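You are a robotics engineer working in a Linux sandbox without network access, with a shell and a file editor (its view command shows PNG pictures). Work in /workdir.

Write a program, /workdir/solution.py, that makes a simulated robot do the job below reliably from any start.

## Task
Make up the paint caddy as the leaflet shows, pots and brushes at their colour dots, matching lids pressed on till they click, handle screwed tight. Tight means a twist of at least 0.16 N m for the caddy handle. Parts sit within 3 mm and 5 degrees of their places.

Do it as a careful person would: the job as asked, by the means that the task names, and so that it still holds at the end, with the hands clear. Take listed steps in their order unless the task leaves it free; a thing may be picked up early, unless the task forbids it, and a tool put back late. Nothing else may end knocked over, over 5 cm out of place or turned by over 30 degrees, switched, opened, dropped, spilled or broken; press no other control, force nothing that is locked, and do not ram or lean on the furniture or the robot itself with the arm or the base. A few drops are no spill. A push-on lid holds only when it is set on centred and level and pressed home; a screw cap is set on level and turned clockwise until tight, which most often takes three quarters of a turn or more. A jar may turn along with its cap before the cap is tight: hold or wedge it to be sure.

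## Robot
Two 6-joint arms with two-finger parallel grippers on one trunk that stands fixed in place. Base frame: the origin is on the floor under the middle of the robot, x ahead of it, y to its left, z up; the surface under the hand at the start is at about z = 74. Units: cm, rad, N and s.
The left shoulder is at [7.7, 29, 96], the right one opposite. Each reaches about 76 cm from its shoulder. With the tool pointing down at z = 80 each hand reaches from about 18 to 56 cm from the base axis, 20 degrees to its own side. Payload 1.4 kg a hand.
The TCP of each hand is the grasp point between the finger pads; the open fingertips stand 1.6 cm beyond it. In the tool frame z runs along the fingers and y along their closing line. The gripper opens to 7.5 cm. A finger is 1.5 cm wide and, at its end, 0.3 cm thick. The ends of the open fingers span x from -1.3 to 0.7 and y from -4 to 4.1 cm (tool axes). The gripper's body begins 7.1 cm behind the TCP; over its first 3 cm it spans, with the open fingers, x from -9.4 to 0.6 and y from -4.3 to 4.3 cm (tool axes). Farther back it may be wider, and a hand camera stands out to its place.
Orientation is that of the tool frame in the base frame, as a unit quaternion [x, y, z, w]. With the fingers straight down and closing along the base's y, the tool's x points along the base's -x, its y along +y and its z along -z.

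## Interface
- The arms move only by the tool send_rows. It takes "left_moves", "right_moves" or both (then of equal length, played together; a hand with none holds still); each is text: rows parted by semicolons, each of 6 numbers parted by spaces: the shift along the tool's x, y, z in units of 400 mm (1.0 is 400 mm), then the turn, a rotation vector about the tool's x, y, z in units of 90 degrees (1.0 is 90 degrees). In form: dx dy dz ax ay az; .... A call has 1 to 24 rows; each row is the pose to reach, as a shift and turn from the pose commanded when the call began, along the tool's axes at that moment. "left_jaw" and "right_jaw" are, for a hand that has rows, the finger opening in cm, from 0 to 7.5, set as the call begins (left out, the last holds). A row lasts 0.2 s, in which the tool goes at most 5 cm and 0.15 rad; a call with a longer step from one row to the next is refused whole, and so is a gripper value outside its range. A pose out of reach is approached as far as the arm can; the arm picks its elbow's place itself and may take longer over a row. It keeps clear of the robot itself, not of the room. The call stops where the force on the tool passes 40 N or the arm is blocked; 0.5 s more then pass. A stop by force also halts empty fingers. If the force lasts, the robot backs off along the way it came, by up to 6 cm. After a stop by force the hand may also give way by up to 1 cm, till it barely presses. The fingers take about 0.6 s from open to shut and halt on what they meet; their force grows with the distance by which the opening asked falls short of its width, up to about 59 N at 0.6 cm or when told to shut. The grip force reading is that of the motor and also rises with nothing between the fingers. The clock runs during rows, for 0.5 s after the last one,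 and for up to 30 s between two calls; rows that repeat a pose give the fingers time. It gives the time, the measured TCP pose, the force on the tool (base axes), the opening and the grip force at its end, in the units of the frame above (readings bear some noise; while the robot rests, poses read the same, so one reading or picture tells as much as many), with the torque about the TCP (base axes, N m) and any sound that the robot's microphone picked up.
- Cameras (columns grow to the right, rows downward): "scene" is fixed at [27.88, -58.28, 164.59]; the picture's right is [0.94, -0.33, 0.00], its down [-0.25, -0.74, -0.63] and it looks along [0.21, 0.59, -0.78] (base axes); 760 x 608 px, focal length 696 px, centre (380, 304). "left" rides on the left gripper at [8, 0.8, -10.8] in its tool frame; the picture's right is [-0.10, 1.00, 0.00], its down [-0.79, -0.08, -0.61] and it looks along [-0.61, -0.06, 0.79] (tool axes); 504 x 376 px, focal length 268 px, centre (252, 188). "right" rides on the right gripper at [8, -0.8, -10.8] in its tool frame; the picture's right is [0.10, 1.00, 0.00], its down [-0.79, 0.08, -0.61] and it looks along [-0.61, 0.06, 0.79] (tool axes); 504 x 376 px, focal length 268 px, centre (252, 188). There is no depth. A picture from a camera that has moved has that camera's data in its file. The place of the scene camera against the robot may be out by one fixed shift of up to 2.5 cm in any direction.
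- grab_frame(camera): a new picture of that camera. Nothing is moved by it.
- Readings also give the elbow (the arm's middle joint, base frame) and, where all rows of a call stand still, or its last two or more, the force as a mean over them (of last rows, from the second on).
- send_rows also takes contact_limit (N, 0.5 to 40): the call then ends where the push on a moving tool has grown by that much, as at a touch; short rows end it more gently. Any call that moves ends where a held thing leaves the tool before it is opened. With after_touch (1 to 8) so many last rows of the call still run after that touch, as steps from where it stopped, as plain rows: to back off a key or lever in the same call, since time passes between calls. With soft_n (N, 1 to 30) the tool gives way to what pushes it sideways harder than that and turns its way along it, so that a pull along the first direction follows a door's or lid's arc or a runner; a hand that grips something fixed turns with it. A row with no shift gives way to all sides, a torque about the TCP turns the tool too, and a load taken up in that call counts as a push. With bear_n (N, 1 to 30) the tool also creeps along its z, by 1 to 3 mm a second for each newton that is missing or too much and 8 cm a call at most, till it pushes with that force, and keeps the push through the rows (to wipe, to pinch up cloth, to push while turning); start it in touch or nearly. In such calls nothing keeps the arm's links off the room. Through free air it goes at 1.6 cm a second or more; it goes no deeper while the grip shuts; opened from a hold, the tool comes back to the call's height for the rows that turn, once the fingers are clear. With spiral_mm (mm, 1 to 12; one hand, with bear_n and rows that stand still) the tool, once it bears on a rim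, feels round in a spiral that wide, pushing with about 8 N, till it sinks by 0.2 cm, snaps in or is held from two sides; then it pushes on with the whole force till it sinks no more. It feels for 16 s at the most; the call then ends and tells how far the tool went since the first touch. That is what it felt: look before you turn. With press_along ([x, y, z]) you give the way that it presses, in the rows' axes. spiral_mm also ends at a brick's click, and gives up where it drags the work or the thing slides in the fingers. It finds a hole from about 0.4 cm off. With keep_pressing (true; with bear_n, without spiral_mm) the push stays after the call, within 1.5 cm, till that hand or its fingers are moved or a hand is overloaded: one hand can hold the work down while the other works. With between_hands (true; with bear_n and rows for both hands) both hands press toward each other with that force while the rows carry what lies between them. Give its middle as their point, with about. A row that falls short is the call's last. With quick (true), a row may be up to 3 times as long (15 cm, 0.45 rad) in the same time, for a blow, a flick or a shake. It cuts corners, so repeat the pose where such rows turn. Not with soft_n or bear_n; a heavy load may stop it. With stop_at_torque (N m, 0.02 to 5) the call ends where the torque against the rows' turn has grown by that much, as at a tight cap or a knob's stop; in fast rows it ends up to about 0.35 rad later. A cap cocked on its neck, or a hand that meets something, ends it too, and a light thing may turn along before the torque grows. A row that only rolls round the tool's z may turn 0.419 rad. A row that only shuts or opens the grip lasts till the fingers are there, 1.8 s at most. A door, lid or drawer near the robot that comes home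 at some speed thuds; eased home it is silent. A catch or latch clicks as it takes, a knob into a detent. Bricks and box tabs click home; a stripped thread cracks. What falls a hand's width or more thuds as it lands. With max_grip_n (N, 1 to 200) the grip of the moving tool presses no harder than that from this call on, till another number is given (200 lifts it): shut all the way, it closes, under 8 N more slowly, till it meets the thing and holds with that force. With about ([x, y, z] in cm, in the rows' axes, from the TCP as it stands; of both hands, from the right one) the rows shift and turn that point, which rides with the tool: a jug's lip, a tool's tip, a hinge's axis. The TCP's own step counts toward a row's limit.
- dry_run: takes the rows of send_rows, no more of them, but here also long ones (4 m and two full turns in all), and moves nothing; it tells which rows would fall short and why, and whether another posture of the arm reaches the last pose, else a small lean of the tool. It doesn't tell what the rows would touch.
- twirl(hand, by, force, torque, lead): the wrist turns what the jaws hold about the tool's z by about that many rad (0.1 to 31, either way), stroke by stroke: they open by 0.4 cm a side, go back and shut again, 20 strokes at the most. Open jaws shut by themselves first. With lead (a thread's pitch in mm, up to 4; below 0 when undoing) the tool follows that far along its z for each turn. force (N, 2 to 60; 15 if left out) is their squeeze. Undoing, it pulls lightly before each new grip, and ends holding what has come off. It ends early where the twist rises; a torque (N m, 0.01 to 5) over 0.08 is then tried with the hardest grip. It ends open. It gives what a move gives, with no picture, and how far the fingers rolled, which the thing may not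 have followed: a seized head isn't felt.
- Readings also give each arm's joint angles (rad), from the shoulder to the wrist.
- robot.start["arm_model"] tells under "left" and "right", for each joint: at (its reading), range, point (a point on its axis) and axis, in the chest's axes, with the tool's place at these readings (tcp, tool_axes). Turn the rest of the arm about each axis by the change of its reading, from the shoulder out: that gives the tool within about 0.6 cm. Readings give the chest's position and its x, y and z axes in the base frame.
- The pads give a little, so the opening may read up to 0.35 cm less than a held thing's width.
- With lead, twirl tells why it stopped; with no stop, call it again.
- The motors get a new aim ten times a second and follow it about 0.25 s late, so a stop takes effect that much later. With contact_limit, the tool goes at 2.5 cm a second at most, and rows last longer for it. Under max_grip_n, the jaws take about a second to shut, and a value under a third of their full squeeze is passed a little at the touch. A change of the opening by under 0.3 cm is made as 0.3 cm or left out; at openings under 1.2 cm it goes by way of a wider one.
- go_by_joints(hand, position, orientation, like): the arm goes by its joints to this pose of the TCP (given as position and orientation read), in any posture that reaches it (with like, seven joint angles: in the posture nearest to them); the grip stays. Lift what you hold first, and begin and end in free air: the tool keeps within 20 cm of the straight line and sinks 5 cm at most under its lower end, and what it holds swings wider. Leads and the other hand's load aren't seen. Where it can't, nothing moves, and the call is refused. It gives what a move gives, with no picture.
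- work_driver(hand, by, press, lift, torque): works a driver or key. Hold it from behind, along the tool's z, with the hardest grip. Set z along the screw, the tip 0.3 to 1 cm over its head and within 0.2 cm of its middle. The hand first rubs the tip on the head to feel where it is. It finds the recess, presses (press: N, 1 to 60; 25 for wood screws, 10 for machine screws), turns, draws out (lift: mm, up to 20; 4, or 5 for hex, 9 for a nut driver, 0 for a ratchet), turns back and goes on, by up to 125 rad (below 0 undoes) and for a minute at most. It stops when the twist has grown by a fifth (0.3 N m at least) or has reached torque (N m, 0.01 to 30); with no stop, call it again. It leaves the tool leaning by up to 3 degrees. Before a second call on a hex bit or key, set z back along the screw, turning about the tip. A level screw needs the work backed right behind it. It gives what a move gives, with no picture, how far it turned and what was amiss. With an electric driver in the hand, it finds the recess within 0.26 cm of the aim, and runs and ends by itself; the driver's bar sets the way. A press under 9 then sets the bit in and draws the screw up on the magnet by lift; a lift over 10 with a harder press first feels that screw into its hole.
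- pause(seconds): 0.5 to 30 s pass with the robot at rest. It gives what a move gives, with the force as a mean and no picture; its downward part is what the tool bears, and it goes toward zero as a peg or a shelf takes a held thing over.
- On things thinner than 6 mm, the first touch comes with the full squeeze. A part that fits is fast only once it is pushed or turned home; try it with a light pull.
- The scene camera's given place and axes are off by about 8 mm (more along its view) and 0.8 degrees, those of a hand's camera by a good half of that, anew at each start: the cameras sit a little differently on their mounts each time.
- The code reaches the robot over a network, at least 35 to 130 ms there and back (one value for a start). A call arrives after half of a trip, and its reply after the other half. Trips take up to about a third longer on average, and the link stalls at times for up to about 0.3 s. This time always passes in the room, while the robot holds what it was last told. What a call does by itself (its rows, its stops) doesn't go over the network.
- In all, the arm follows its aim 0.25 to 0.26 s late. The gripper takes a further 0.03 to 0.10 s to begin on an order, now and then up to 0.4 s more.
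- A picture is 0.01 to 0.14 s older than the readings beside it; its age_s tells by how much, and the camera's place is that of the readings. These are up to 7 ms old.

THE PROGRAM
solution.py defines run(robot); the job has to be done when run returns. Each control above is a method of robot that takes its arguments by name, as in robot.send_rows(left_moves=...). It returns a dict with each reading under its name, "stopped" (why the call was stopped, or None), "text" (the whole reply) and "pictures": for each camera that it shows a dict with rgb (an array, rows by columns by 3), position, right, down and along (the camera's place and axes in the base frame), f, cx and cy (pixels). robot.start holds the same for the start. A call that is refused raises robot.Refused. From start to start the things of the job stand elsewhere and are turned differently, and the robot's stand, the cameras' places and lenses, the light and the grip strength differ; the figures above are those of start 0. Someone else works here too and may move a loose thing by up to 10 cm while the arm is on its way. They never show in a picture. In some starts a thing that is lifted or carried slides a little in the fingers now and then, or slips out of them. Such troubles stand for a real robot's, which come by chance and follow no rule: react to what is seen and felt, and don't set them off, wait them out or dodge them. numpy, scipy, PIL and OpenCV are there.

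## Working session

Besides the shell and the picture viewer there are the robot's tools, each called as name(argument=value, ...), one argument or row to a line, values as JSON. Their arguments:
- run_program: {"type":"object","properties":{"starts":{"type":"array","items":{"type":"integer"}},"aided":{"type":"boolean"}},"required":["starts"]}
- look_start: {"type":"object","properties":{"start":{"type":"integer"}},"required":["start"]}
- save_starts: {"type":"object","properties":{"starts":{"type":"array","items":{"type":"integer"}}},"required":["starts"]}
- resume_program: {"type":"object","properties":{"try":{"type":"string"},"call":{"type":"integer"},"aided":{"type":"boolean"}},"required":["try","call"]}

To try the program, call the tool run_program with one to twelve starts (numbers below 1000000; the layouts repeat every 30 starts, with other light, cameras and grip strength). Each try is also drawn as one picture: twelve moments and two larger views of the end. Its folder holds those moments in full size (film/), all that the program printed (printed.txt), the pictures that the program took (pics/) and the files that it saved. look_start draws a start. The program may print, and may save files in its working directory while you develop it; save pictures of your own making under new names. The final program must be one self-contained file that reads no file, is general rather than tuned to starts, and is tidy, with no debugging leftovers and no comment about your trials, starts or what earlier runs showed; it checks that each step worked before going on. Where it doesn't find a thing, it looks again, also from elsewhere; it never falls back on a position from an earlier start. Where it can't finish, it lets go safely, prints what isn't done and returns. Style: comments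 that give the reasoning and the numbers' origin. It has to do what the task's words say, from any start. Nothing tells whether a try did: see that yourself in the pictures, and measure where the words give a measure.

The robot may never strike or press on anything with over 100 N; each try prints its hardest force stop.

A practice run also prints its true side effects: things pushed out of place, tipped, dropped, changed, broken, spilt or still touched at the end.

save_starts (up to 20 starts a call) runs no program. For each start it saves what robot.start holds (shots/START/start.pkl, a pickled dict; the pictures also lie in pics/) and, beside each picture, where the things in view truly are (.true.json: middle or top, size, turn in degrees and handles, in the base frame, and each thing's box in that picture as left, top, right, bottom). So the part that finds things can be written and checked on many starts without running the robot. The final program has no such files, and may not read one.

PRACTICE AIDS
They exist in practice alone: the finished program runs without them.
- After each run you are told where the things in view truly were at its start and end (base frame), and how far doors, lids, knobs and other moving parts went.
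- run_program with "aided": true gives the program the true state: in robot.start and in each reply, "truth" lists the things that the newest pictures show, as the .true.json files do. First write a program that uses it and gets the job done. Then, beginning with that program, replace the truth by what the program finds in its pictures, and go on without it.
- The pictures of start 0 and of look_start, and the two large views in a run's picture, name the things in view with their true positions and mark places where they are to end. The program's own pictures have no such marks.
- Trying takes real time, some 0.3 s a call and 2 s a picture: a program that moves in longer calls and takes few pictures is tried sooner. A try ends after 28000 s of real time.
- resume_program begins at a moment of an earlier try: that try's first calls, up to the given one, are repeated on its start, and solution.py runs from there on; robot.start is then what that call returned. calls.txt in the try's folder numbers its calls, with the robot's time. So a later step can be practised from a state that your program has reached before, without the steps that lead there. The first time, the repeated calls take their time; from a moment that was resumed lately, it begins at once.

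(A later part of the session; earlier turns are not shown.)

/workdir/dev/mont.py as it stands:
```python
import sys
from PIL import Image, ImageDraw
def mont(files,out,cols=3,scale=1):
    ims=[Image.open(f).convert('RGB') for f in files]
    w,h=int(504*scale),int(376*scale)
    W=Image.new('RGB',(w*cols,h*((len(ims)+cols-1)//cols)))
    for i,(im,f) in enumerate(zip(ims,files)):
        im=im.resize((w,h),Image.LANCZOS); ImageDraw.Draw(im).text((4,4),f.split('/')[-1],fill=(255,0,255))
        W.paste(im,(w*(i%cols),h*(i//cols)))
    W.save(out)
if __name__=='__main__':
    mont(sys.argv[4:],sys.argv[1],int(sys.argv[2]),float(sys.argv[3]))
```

```bash
cd /workdir; cat > dev/kin.py <<'EOF'
import numpy as np, pickle
from scipy.spatial.transform import Rotation as Rot
def rot(axis,a):
    a=np.asarray(a,float); c,s=np.cos(a),np.sin(a); i='xyz'.index(axis); j,k=(i+1)%3,(i+2)%3
    R=np.zeros(a.shape+(3,3)); R[...,i,i]=1; R[...,j,j]=c; R[...,k,k]=c; R[...,j,k]=-s; R[...,k,j]=s
    return R
DOWN=np.diag([-1.,1,-1])
def O(yaw=0,pitch=0,roll=0): return rot('z',np.radians(yaw))@rot('y',-np.radians(pitch))@rot('x',np.radians(roll))@DOWN
def rv(R): return Rot.from_matrix(R).as_rotvec()
class Kin:
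    def __init__(s,m,chest=np.array([0,0,96.])):
        J=[0,1,3,4,5,6]; s.J=J
        at=np.array(m['at'])[J]; pt=np.array(m['point'])[J]+chest; ax=np.array(m['axis'],float)[J]
        tcp=np.array(m['tcp'])+chest; R=np.array(m['tool_axes']).T
        s.base=np.r_[pt[0,:2],pt[1,2]]; g=np.sign(ax[0,2]); s.sign=np.array([g,1,1,1,g,g]); s.zero=np.array([0,0,0,0,np.pi/2,0])
        s.rng=np.sort((np.array(m['range'])[J]-s.zero[:,None])*s.sign[:,None],axis=1)
        s.l0=np.linalg.norm(pt[1,:2]-pt[0,:2]); s.l1=np.linalg.norm(pt[2]-pt[1]); s.l2=np.linalg.norm(pt[3]-pt[2])
        d=pt[3]-pt[2]; s.bend=at[1]+at[2]-np.arctan2(np.hypot(*d[:2]),d[2])
        w=pt[4]+ax[4]*((pt[5]-pt[4])@ax[4]); s.l3=np.linalg.norm(w-pt[3]); s.tool=R.T@(tcp-w)
    def angles(s,reading): return (np.array(reading)[s.J]-s.zero)*s.sign
    def frames(s,q):
        q=np.asarray(q,float)
        A=rot('z',q[...,0]); e=lambda a:(A@rot('y',a))[...,2]
        p1=s.base+s.l0*A[...,0]; p2=p1+s.l1*e(q[...,1]); p3=p2+s.l2*e(q[...,1]+q[...,2]-s.bend)
        B=A@rot('y',q[...,1]+q[...,2]+q[...,3]); p4=p3+s.l3*B[...,2]
        C=B@rot('x',q[...,4]); R=C@rot('z',q[...,5])
        return A,B,C,R,p1,p2,p3,p4
    def fk(s,q):
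        A,B,C,R,p1,p2,p3,p4=s.frames(q); return p4+R@s.tool,R
    def jac(s,q):
        A,B,C,R,p1,p2,p3,p4=s.frames(q); p=p4+R@s.tool
        ax=np.array([A[:,2],A[:,1],A[:,1],A[:,1],B[:,0],C[:,2]]); pt=np.array([s.base,p1,p2,p3,p4,p4])
        return np.c_[np.cross(ax,p-pt),ax].T
    def ik(s,p,R):
        w=np.asarray(p)-R@s.tool-s.base
        q1=np.arctan2(w[...,1],w[...,0]); M=rot('z',-q1)@R
        q5=-np.arcsin(np.clip(M[...,1,2],-1,1)); phi=np.arctan2(M[...,0,2],M[...,2,2])%(2*np.pi); q6=np.arctan2(M[...,1,0],M[...,1,1])
        r=np.hypot(w[...,0],w[...,1])-s.l0-s.l3*np.sin(phi); z=w[...,2]-s.l3*np.cos(phi)
        c=(r*r+z*z-s.l1**2-s.l2**2)/(2*s.l1*s.l2)
        e=np.arccos(np.where(np.abs(c)<=1,c,np.nan))
        q2=np.arctan2(r,z)-np.arctan2(s.l2*np.sin(e),s.l1+s.l2*np.cos(e)); q3=e+s.bend
        return np.stack(np.broadcast_arrays(q1,q2,q3,phi-q2-q3,q5,q6),-1)
    def margin(s,q):
        m=np.minimum(q-s.rng[:,0],s.rng[:,1]-q); m[...,2]=np.minimum(m[...,2],(q[...,2]-s.bend-0.2)*0.5)
        return np.nan_to_num(m.min(-1),nan=-1)
EOF
cd dev; python3 -c "
from kin import *
np.set_printoptions(precision=3,suppress=True,linewidth=200)
s=pickle.load(open('../shots/0/start.pkl','rb'))
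K={h:Kin(s['arm_model'][h]) for h in('left','right')}
L=pickle.load(open('../runs/004_start0/log.pkl','rb'))
for h,p,R,r in L[:1]+L[-3:]:
    if p is None: continue
    k=K[h];q=k.angles(r[h+'_joint angles']); a,b=k.fk(q)
    print(a-r[h+'_position'],k.ik(a,b)-q)
k=K['left']
for z in (77,80,88):
  print('z',z,' max radius, rows pitch, cols yaw 0,20,..')
  for pitch in(-45,-30,-15,0,10,20,30,35,40,45,50,60,75,90):
    row=[]
    for yaw in range(0,160,20):
        x=np.arange(10,82.); P=np.c_[x+6,x*0+30,x*0+z]
        ok=k.margin(k.ik(P,np.broadcast_to(O(yaw,pitch),(len(x),3,3))))>0.05
        row.append('%2d-%2d'%(x[ok].min(),x[ok].max()) if ok.any() else '  -  ')
    print('%4d'%pitch,*row)
"
```

```text
[-0.02  -0.027  0.001] [-0. -0.  0.  0.  0. -0.]
[-0.005  0.056  0.02 ] [ 0.  0.  0. -0.  0.  0.]
z 77  max radius, rows pitch, cols yaw 0,20,..
 -45 10-26 10-27 10-30 10-36 10-44 10-52 10-60 10-26
 -30 10-34 10-35 10-38 10-42 10-47 10-53 10-59 20-24
 -15 10-42 10-42 10-44 10-46 10-50 10-53 13-57 18-18
   0 10-48 10-48 10-49 10-50 10-51 11-53 12-46   -  
  10 10-52 10-52 10-52 11-52 11-52 11-52 11-14   -  
  20 15-56 15-56 14-55 12-54 11-53 10-51   -     -  
  30 20-61 19-60 17-59 13-56 10-53 20-50   -     -  
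  35 22-63 21-62 18-60 13-57 11-53 29-50   -     -  
  40 24-65 23-64 19-62 12-58 14-53 41-49   -     -  
  45 26-66 25-66 21-63 11-59 18-53   -     -     -  
  50 28-68 27-67 22-64 14-60 22-53   -     -     -  
  60 31-71 29-70 23-67 18-61 31-53   -     -     -  
  75 47-74 44-73 18-69 25-64   -     -     -     -  
  90 59-74 58-73 54-70 48-64   -     -     -     -  
z 80  max radius, rows pitch, cols yaw 0,20,..
 -45 10-25 10-26 10-29 10-35 10-43 10-52 10-60 10-26
 -30 10-33 10-34 10-37 10-41 10-47 10-53 10-59 19-24
 -15 10-41 10-42 10-43 10-46 10-49 10-53 10-57 15-18
   0 10-48 10-48 10-48 10-50 10-51 10-52 10-46   -  
  10 10-52 10-52 10-52 10-52 10-52 10-52 10-14   -  
  20 12-56 12-56 11-55 10-54 10-52 10-51   -     -  
  30 17-60 17-60 14-58 10-56 10-53 20-50   -     -  
  35 20-62 19-62 15-60 10-57 11-53 29-49   -     -  
  40 23-64 22-64 17-61 10-58 14-53 41-48   -     -  
  45 25-66 24-65 19-63 11-59 18-53   -     -     -  
  50 27-68 26-67 20-64 14-60 22-53   -     -     -  
  60 31-71 29-70 23-67 18-61 31-52   -     -     -  
  75 44-74 41-73 18-70 25-64   -     -     -     -  
  90 58-75 57-74 53-70 47-65   -     -     -     -  
z 88  max radius, rows pitch, cols yaw 0,20,..
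 -45 10-18 10-19 10-22 10-28 10-39 10-52 10-60 10-26
 -30 10-27 10-28 10-31 10-36 10-44 10-52 10-58 10-24
 -15 10-37 10-37 10-39 10-43 10-47 10-51 10-55 10-18
   0 10-45 10-46 10-46 10-48 10-49 10-50 10-46   -  
  10 10-50 10-50 10-50 10-50 10-50 10-49 10-14   -  
  20 10-54 10-54 10-53 10-52 10-50 10-48   -     -  
  30 10-58 10-58 10-56 10-54 10-51 20-46   -     -  
  35 10-61 10-60 10-58 10-55 11-51 29-44   -     -  
  40 11-63 10-62 10-60 10-56 14-51 41-42   -     -  
  45 13-65 10-64 10-61 11-57 18-51   -     -     -  
  50 15-67 10-66 11-63 14-58 22-51   -     -     -  
  60 27-71 12-69 14-66 18-60 31-51   -     -     -  
  75 34-75 32-73 18-70 25-64   -     -     -     -  
  90 51-76 50-75 46-72 40-66   -     -     -     -  
```

```bash
cd /workdir; cat > dev/base.py <<'EOF'
class Logged:
    def __init__(s,robot): s.r=robot; s.start=robot.start; s.Refused=robot.Refused; s.log=[]; s.note=None
    def __getattr__(s,name):
        def f(**kw):
            r=getattr(s.r,name)(**kw)
            q={k:v for k,v in r.items() if k!='pictures'}; q['pictures']={c:{a:b for a,b in p.items() if a!='rgb'} for c,p in r['pictures'].items()}
            s.log.append(dict(call=name,kw=kw,r=q,note=s.note)); return r
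        return f
    def save(s): pickle.dump(dict(start=s.start,log=s.log),open('log.pkl','wb'))
class Arm0:
    def __init__(s,robot,h,model):
        s.robot=robot; s.h=h; s.k=Kin(model); s.read(robot.start); s.cmd=(s.p.copy(),s.R.copy())
    def read(s,r):
        h=s.h; s.r=r; s.p=np.array(r[h+'_position']); s.q=s.k.angles(r[h+'_joint angles']); s.R=s.k.fk(s.q)[1]; s.f=np.array(r[h+'_force']); s.gap=r[h+'_finger_gap']
    def rows(s,poses,**kw):
        p0,R0=s.cmd
        t=';'.join(' '.join('%.6f'%v for v in np.r_[R0.T@(p-p0)/40,rv(R0.T@R)/(np.pi/2)]) for p,R in poses)
        if 'jaw' in kw: kw[s.h+'_jaw']=kw.pop('jaw')
        s.robot.note=dict(h=s.h,cmd=poses[-1],frm=s.cmd)
        r=s.robot.send_rows(**{s.h+'_moves':t},**kw); s.cmd=poses[-1]; s.read(r)
        ex=[l for l in r['text'].split('\n') if not l.startswith(('left_','right_','chest','clock')) and 'joints allow' not in l]
        if ex: print(ex)
        return r
    def line(s,p,R,step=3,turn=.1,hold=0,**kw):
        p=np.array(p,float); p0,R0=s.cmd; w=rv(R0.T@R)
        n=int(max(np.ceil(np.linalg.norm(p-p0)/step),np.ceil(np.linalg.norm(w)/turn),1))
        P=[(p0+(p-p0)*k/n,R0@Rot.from_rotvec(w*k/n).as_matrix()) for k in range(1,n+1)]
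        P+=[P[-1]]*hold
        for i in range(0,len(P),24): r=s.rows(P[i:i+24],**kw)
        return r
    def joints(s,p,R,hold=0,**kw):
        q0=s.k.ik(*s.cmd); q1=s.k.ik(np.array(p,float),R)
        for n in range(1,100):
            P,Rs=s.k.fk(q0+np.outer(np.arange(n+1)/n,q1-q0))
            if np.linalg.norm(np.diff(P,axis=0),axis=1).max()<3.5 and np.linalg.norm(rv(Rs[1:]@Rs[:-1].transpose(0,2,1)),axis=1).max()<.12: break
        P=list(zip(P[1:],Rs[1:])); P+=[P[-1]]*hold
        for i in range(0,len(P),24): r=s.rows(P[i:i+24],**kw)
        return r
EOF
cat > dev/exp1.py <<'EOF'
def run(robot):
    robot=Logged(robot)
    try: main(robot)
    finally: robot.save()
def main(robot):
    A={h:Arm0(robot,h,robot.start['arm_model'][h]) for h in('left','right')}
    T={t['name']:t for t in robot.start['truth']}
    yc=T['orange paintbrush']['centre'][1]+26
    rng=np.random.default_rng(1)
    for h,sg in(('left',1),('right',-1)):
        A[h].joints([28,45*sg,97],O(0,10))
    for h,sg in(('left',1),('right',-1)):
        a=A[h]; a.joints([35,yc+5*sg,95],O(-20*sg,10),jaw=0)
        robot.grab_frame(camera='scene')
        n=0
        while n<(36 if h=='left' else 20):
            p=np.array([rng.uniform(42,58),yc+rng.uniform(-5,14),rng.uniform(85,95)])
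            az=np.degrees(np.arctan2(p[1]-30*sg,p[0]-6))
            R=O(az+rng.uniform(-35,35),rng.uniform(0,45))
            if a.k.margin(a.k.ik(p,R))<0.08: continue
            if h=='right' and (p[0]>53 and p[1]<yc+3): continue
            n+=1
            a.joints(p,R,hold=2,jaw=7.5 if n%2 else 0); robot.grab_frame(camera=h)
            if n%4==0:
                d=rng.normal(size=3)*0.25
                for i in range(3):
                    a.line(p+d*(i+1),R,hold=1); robot.grab_frame(camera=h)
                robot.note=None; robot.pause(seconds=1)
        a.joints([35,yc+5*sg,95],O(-20*sg,10))
        a.joints([28,45*sg,97],O(0,10))
    robot.grab_frame(camera='scene')
EOF
cat dev/kin.py dev/base.py dev/exp1.py > solution.py
```

```text
(no output)
```

run_program(
  starts=[0,2],
  aided=true,
)

```text
start 0: the program ran to its end; ended at 207 s after 221 calls; force stops 0; side effects: none; picture: runs/005_start0/film.png
truly, at the start (base frame, cm): white paint pot middle [50.2, 37.4, 77.0], turned -49.0 degrees; yellow paint pot middle [33.0, 27.7, 76.1], turned -119.0 degrees; red paint pot middle [46.6, 51.7, 77.0], turned 37.0 degrees; blue paint pot middle [55.9, 28.6, 77.0], turned -81.0 degrees; green paint pot middle [27.5, 39.2, 76.1], turned -1.0 degrees; black paint pot middle [53.5, 48.0, 77.0], turned 158.0 degrees; orange paintbrush middle [61.2, -16.0, 83.3], turned -90.0 degrees; purple paintbrush middle [61.2, -12.0, 83.3], turned -90.0 degrees; teal paintbrush middle [61.2, -20.0, 83.3], turned -90.0 degrees; rinse beaker middle [68.0, -13.8, 78.2], turned 75.0 degrees; white pot lid middle [42.9, -23.3, 75.2], turned -19.0 degrees; yellow pot lid middle [54.2, -12.0, 75.4], turned -90.0 degrees; red pot lid middle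 [49.8, -34.0, 75.4], turned -170.0 degrees; blue pot lid middle [54.2, -28.0, 75.4], turned -90.0 degrees; green pot lid middle [33.1, -15.9, 74.5], turned -22.0 degrees; black pot lid middle [54.2, -20.0, 75.4], turned -90.0 degrees
truly, at the end (base frame, cm): white paint pot middle [50.2, 37.4, 77.0], turned -49.0 degrees; yellow paint pot middle [33.0, 27.7, 76.1], turned -119.0 degrees; red paint pot middle [46.6, 51.7, 77.0], turned 37.0 degrees; blue paint pot middle [55.9, 28.6, 77.0], turned -81.0 degrees; green paint pot middle [27.5, 39.2, 76.1], turned -1.0 degrees; black paint pot middle [53.5, 48.0, 77.0], turned 158.0 degrees; orange paintbrush middle [61.2, -16.0, 83.3], turned -90.0 degrees; purple paintbrush middle [61.2, -12.0, 83.3], turned -90.0 degrees; teal paintbrush middle [61.2, -20.0, 83.3], turned -90.0 degrees; rinse beaker middle [68.0, -13.8, 78.2], turned 75.0 degrees; white pot lid middle [42.9, -23.3, 75.2], turned -19.0 degrees; yellow pot lid middle [54.2, -12.0, 75.4], turned -90.0 degrees; red pot lid middle [49.8, -34.0, 75.4], turned -170.0 degrees; blue pot lid middle [54.2, -28.0, 75.4], turned -90.0 degrees; green pot lid middle [33.1, -15.9, 74.5], turned -22.0 degrees; black pot lid middle [54.2, -20.0, 75.4], turned -90.0 degrees

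start 2: the program ran to its end; ended at 215 s after 221 calls; force stops 0; side effects: none; picture: runs/005_start2/film.png
truly, at the start (base frame, cm): white paint pot middle [52.6, 32.8, 77.0], turned -62.0 degrees; yellow paint pot middle [39.7, 26.3, 75.8], turned 86.0 degrees; red paint pot middle [37.3, 43.0, 76.1], turned -47.0 degrees; blue paint pot middle [52.8, 22.4, 77.0], turned 42.0 degrees; green paint pot middle [31.0, 30.5, 76.1], turned 64.0 degrees; black paint pot middle [54.5, 44.1, 77.0], turned 163.0 degrees; orange paintbrush middle [61.2, -21.0, 83.3], turned -90.0 degrees; purple paintbrush middle [61.2, -17.0, 83.3], turned -90.0 degrees; teal paintbrush middle [61.2, -25.0, 83.3], turned -90.0 degrees; rinse beaker middle [68.7, -35.7, 78.2], turned 119.0 degrees; white pot lid middle [28.6, -16.1, 74.5], turned 142.0 degrees; yellow pot lid middle [53.7, -19.2, 75.4], turned 153.0 degrees; red pot lid middle [40.8, -31.0, 74.5], turned 74.0 degrees; blue pot lid middle [54.3, -35.9, 75.4], turned 93.0 degrees; green pot lid middle [39.4, -18.4, 74.5], turned 41.0 degrees; black pot lid middle [48.3, -26.9, 75.4], turned -144.0 degrees
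truly, at the end (base frame, cm): white paint pot middle [52.6, 32.8, 77.0], turned -62.0 degrees; yellow paint pot middle [39.7, 26.3, 75.8], turned 86.0 degrees; red paint pot middle [37.3, 43.0, 76.1], turned -47.0 degrees; blue paint pot middle [52.8, 22.4, 77.0], turned 42.0 degrees; green paint pot middle [31.0, 30.5, 76.1], turned 64.0 degrees; black paint pot middle [54.5, 44.1, 77.0], turned 163.0 degrees; orange paintbrush middle [61.2, -21.0, 83.3], turned -90.0 degrees; purple paintbrush middle [61.2, -17.0, 83.3], turned -90.0 degrees; teal paintbrush middle [61.2, -25.0, 83.3], turned -90.0 degrees; rinse beaker middle [68.7, -35.7, 78.2], turned 119.0 degrees; white pot lid middle [28.6, -16.1, 74.5], turned 142.0 degrees; yellow pot lid middle [53.7, -19.2, 75.4], turned 153.0 degrees; red pot lid middle [40.8, -31.0, 74.5], turned 74.0 degrees; blue pot lid middle [54.3, -35.9, 75.4], turned 93.0 degrees; green pot lid middle [39.4, -18.4, 74.5], turned 41.0 degrees; black pot lid middle [48.3, -26.9, 75.4], turned -144.0 degrees
```

```bash
cd /workdir/dev; cat ../runs/005_start0/printed.txt | head; cat > load.py <<'EOF'
import pickle,glob,numpy as np,cv2,os
def load(run):
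    d=run if '/' in run else glob.glob(f'/workdir/runs/{run}*')[0]
    L=pickle.load(open(d+'/log.pkl','rb'))
    files=[f for f in sorted(glob.glob(d+'/pics/*.png'),key=lambda f:int(os.path.basename(f).split('_')[0])) if not os.path.basename(f).startswith('000_')]
    g=[e for e in L['log'] if e['call']=='grab_frame']
    files=files[len(files)-len(g):]
    for e,f in zip(g,files):
        assert f.endswith(e['kw']['camera']+'.png'); e['file']=f
    return L
def img(e): return cv2.imread(e['file'])[...,::-1].copy()
EOF
python3 -c "
from kin import *; from load import *
np.set_printoptions(precision=2,suppress=True,linewidth=220)
L=load('005_start0'); K={h:Kin(L['start']['arm_model'][h]) for h in('left','right')}
prev=None;n=0
for e in L['log']:
    if e['call']=='grab_frame': continue
    if e['note']: h=e['note']['h']; cmd=e['note']['cmd']
    if h!='left': continue
    k=K[h]; r=e['r']; q=k.angles(r[h+'_joint angles']); qc=k.ik(*cmd)
    J=k.jac(q); tau=J.T@np.r_[np.array(r[h+'_force'])/100,r[h+'_moment']]
    n+=1
    if n<36: print(e['call'][:5],'dq',np.degrees(qc-prev) if prev is not None else '','err',np.degrees(qc-q),'tau',tau,'dp',cmd[0]-r[h+'_position'])
    prev=qc
"
```

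```text
send_ dq  err [ 0.3  -1.8   1.86 -2.12  1.14  1.74] tau [-0.03 -0.24 -1.7  -1.27 -0.04  0.04] dp [ 0.12 -0.02 -0.1 ]
send_ dq [-59.65  13.45 -10.23  -4.7   -6.59 -39.15] err [ 0.19  1.17 -1.67 -1.03 -1.03 -1.31] tau [ 0.1   1.01  2.26  1.4  -0.06  0.15] dp [ 1.18 -0.29  0.08]
send_ dq [ 18.27  26.98 -19.7   -9.42  -6.01 -23.55] err [ 0.12  1.05 -1.26 -1.16 -0.91 -0.86] tau [-0.23  1.29  2.61  1.93  0.13  0.22] dp [ 1.07  0.18 -0.16]
send_ dq [ -3.17  11.24 -24.95  24.54   7.16  27.31] err [-0.36  1.97 -1.92  1.49  0.92  0.61] tau [ 0.36  1.56  3.17  2.68 -0.12 -0.02] dp [-0.18 -0.49 -0.58]
send_ dq [ -5.01   5.01  -8.07  -8.55  -4.57 -16.35] err [-0.04  2.17 -2.48 -0.64 -1.02 -0.85] tau [ 0.24  1.83  3.27  2.97 -0.05  0.3 ] dp [ 1.02 -0.12 -0.69]
send_ dq [-10.85  -3.05   3.91   0.9    8.73  39.52] err [-0.18 -1.34  1.03 -0.08  0.89  0.92] tau [ 0.59 -1.38 -2.35 -2.08 -0.23  0.08] dp [-0.35 -0.25  0.66]
send_ dq [-0.07  0.21 -1.13  0.91 -0.01 -0.07] err [-0.25 -1.07 -0.22  0.83  0.88  0.73] tau [ 0.12  1.15  1.14  0.65 -0.08 -0.09] dp [-0.31 -0.32  0.98]
send_ dq [-0.07  0.24 -1.18  0.94 -0.01 -0.07] err [-0.32 -0.83 -1.4   1.08  0.86  0.67] tau [ 0.2   1.87  1.92  1.13 -0.13 -0.11] dp [-0.09 -0.47  1.24]
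send_ dq [-0.07  0.27 -1.24  0.96 -0.01 -0.07] err [-0.39 -0.44 -1.21  1.24  0.85  0.6 ] tau [ 0.36  1.77  1.87  1.14 -0.15 -0.08] dp [-0.22 -0.47  0.91]
pause dq [0. 0. 0. 0. 0. 0.] err [-0.33 -0.44 -1.21  1.07  0.85  0.6 ] tau [ 0.49  2.02  2.17  1.36 -0.17 -0.16] dp [-0.18 -0.49  0.88]
send_ dq [ 21.21 -38.87  63.33 -38.19   9.45   6.98] err [ 0.19 -1.49  1.1  -1.94  1.08  0.76] tau [ 0.21 -0.57 -2.46 -1.7  -0.13  0.09] dp [ 0.32 -0.12  0.62]
send_ dq [ -6.9   29.78 -55.45  30.41  -0.49   4.85] err [-0.3   1.59 -1.12  1.07  0.31  0.51] tau [-0.5   2.15  3.4   2.66  0.07 -0.28] dp [-0.18 -0.33 -0.83]
send_ dq [-16.9   -6.75  18.47 -15.86 -24.57 -55.64] err [-0.18 -2.29  0.85 -1.37 -1.06 -1.04] tau [-0.14 -0.86 -2.58 -2.12  0.09 -0.11] dp [ 0.41 -0.19  1.55]
send_ dq [ 17.81 -24.52  41.57 -26.72  11.07  23.29] err [ 0.21 -1.77  1.28 -1.79  0.78  0.99] tau [-0.26 -0.08 -1.66 -1.21  0.08 -0.13] dp [ 0.16 -0.1   0.81]
send_ dq [ 0.19 -0.5   0.08  0.42  0.11  0.16] err [ 0.28 -1.87  1.19 -1.37  0.83  0.92] tau [-0.26 -0.58 -2.29 -1.51  0.09 -0.15] dp [0.08 0.05 0.82]
send_ dq [ 0.19 -0.49  0.07  0.42  0.11  0.16] err [ 0.3  -1.79  1.03 -0.95  0.71  0.79] tau [-0.23 -0.34 -2.11 -1.5   0.07 -0.13] dp [-0.03  0.06  0.74]
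send_ dq [ 0.19 -0.49  0.06  0.43  0.11  0.16] err [ 0.49 -1.76  1.09 -0.52  0.76  0.84] tau [-0.38 -0.39 -2.3  -1.63  0.11 -0.14] dp [-0.17  0.19  0.68]
pause dq [0. 0. 0. 0. 0. 0.] err [ 0.49 -1.76  1.03 -0.52  0.76  0.84] tau [-0.41 -0.36 -1.81 -1.25  0.11 -0.09] dp [-0.15  0.17  0.68]
send_ dq [ -6.81  11.71 -23.63  34.11  -4.77 -22.35] err [-0.36  1.46 -1.4   1.56 -0.92 -1.17] tau [-0.19  0.67  2.33  1.72  0.11  0.19] dp [-0.01 -0.02 -0.28]
send_ dq [  2.69  12.87 -21.4   14.39   1.49  -7.97] err [ 0.16  1.5  -1.31  1.29  0.22 -1.18] tau [-0.6   1.33  2.85  2.12  0.12  0.24] dp [ 0.   -0.03 -0.47]
send_ dq [  6.5   17.25 -20.58   8.06   3.35  24.84] err [ 0.19  1.74 -1.5   1.44  0.99  0.74] tau [-0.51  1.81  3.22  2.75  0.12 -0.05] dp [-0.27 -0.08 -0.64]
send_ dq [ -1.95 -23.65  32.73 -34.37 -14.07 -20.55] err [-0.39 -1.98  1.44 -1.64 -1.11 -0.96] tau [-0.09 -0.32 -2.04 -1.73  0.05 -0.02] dp [ 0.14 -0.12  1.  ]
send_ dq [ 0.11  0.52  0.15 -0.69  0.05  0.11] err [-0.28 -1.46  1.47 -1.64 -1.06 -0.85] tau [-0.49 -1.01 -2.24 -1.59  0.2  -0.14] dp [ 0.12 -0.04  0.59]
send_ dq [ 0.11  0.53  0.13 -0.68  0.05  0.1 ] err [-0.28 -0.93  1.6  -1.81 -1.01 -0.75] tau [-0.7  -0.58 -1.66 -1.24  0.28 -0.06] dp [0.12 0.02 0.15]
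send_ dq [ 0.11  0.54  0.11 -0.67  0.05  0.1 ] err [-0.16 -0.51  1.59 -1.79 -0.96 -0.64] tau [ 0.2  -0.85 -1.24 -0.68 -0.06 -0.01] dp [ 0.04  0.11 -0.28]
pause dq [0. 0. 0. 0. 0. 0.] err [-0.16 -0.51  1.59 -1.79 -0.96 -0.64] tau [-0.67 -0.81 -1.34 -0.79  0.25 -0.05] dp [ 0.05  0.11 -0.27]
send_ dq [ -5.32  17.66 -19.4   27.95  14.06  32.57] err [-0.39  1.56 -1.08  1.3   0.96  0.82] tau [ 0.02  1.04  2.4   1.95 -0.03 -0.12] dp [-0.39 -0.4  -0.61]
send_ dq [ -6.29 -14.98  26.74 -28.4   -2.8  -15.65] err [-0.37 -1.73  1.08 -1.61 -0.87 -1.14] tau [-0.17 -0.61 -2.15 -1.65  0.12  0.01] dp [ 0.32 -0.26  0.8 ]
send_ dq [  6.06   2.3   -9.3   -1.69 -10.11 -15.93] err [ 0.07  0.74 -0.94 -1.29 -1.01 -1.09] tau [ 0.23  0.98  2.41  1.87 -0.05  0.24] dp [0.96 0.02 0.08]
send_ dq [  0.33  -5.47  13.12 -24.01  30.41  43.5 ] err [ 0.4  -1.98  0.9  -1.41  1.04  1.05] tau [-0.1   0.3  -1.74 -1.41 -0.16  0.03] dp [0.35 0.09 1.58]
send_ dq [ 0.13  1.03 -1.22  0.21  0.08  0.1 ] err [ 0.53 -1.06 -0.32 -1.08  1.01  1.04] tau [-0.5   0.38  0.09 -0.01  0.09 -0.12] dp [0.77 0.08 1.42]
send_ dq [ 0.12  1.04 -1.24  0.23  0.08  0.1 ] err [ 0.59 -0.03 -1.5  -0.85  0.98  1.02] tau [-0.67  1.03  1.6   0.98  0.15 -0.2 ] dp [ 1.12 -0.02  1.21]
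send_ dq [ 0.12  1.04 -1.27  0.25  0.08  0.1 ] err [ 0.6   1.02 -1.57 -0.54  1.    1.11] tau [-0.33  0.9   2.12  1.43  0.15 -0.22] dp [0.93 0.05 0.28]
pause dq [0. 0. 0. 0. 0. 0.] err [ 0.6   1.02 -1.45 -0.54  1.    1.  ] tau [-0.91  0.94  2.01  1.35  0.26 -0.25] dp [0.9  0.05 0.26]
send_ dq [  2.03  -7.    -3.13  36.74 -10.34   6.57] err [ 0.34 -1.28 -1.38  1.02 -0.86  0.58] tau [-0.13  1.61  1.26  0.18  0.14 -0.08] dp [0.49 0.43 1.5 ]
```

```bash
cd /workdir/dev; cat > t1.py <<'EOF'
from kin import *; from load import *
import json
from scipy.optimize import least_squares
# rectify scene picture of start 11 / 0 after fitting the camera to true boxes
for st in (0,):
    s=pickle.load(open(f'../shots/{st}/start.pkl','rb')); c=s['pictures']['scene']
    T=json.load(open(f'../shots/{st}/pics/000_scene.true.json'))['things']
    P=np.array([t['centre'] for t in T if 'brush' not in t['name']]); U=np.array([[(t['box'][0]+t['box'][2])/2,(t['box'][1]+t['box'][3])/2] for t in T if 'brush' not in t['name']])
    R0=np.c_[c['right'],c['down'],c['along']]
    def proj(x,P):
        R=Rot.from_rotvec(x[3:]).as_matrix()@R0; Q=(P-c['position']-x[:3])@R; return Q[...,:2]/Q[...,2:]*c['f']+[c['cx'],c['cy']]
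    r=least_squares(lambda x:np.r_[(proj(x,P)-U).ravel(),x[:3]*.1],np.zeros(6),loss='soft_l1'); print(r.x,r.fun.round(1))
    X,Y=np.meshgrid(np.arange(66,42,-1/40),np.arange(28,-8,-1/40),indexing='ij')
    uv=proj(r.x,np.stack([X,Y,X*0+77.3],-1)).astype(np.float32)-.5
    im=cv2.remap(c['rgb'],uv[...,0],uv[...,1],cv2.INTER_CUBIC)
    for x in range(44,66,2): cv2.putText(im,str(x),(0,int((66-x)*40)),0,.5,(0,255,255)); cv2.line(im,(0,int((66-x)*40)),(30,int((66-x)*40)),(0,255,255))
    for y in range(-6,28,2): cv2.putText(im,str(y),(int((28-y)*40),15),0,.5,(0,255,255)); cv2.line(im,(int((28-y)*40),0),(int((28-y)*40),30),(0,255,255))
    cv2.imwrite('../v/a.png',im[...,::-1])
EOF
python3 t1.py; cd ..; python3 dev/mont.py v/b.png 4 1 $(ls runs/005_start0/pics/*_left.png | sed -n '2~5p' | head -12)
```

```text
[ 2.66543680e-01  4.43161641e-01  6.21897594e-01  1.40486575e-02
  1.41754690e-04 -3.52019724e-03] [ 0.1  0.1 -0.6 -2.4  0.2  0.1  0.1  0.1 -0.2  0.8  0.5 -0.1 -0.7  0.1
 -0.1  1.9  0.1  0.2  0.1 -0.2  0.4 -0.3  0.2 -0.  -0.2 -0.5  0.   0.
  0.1]
```

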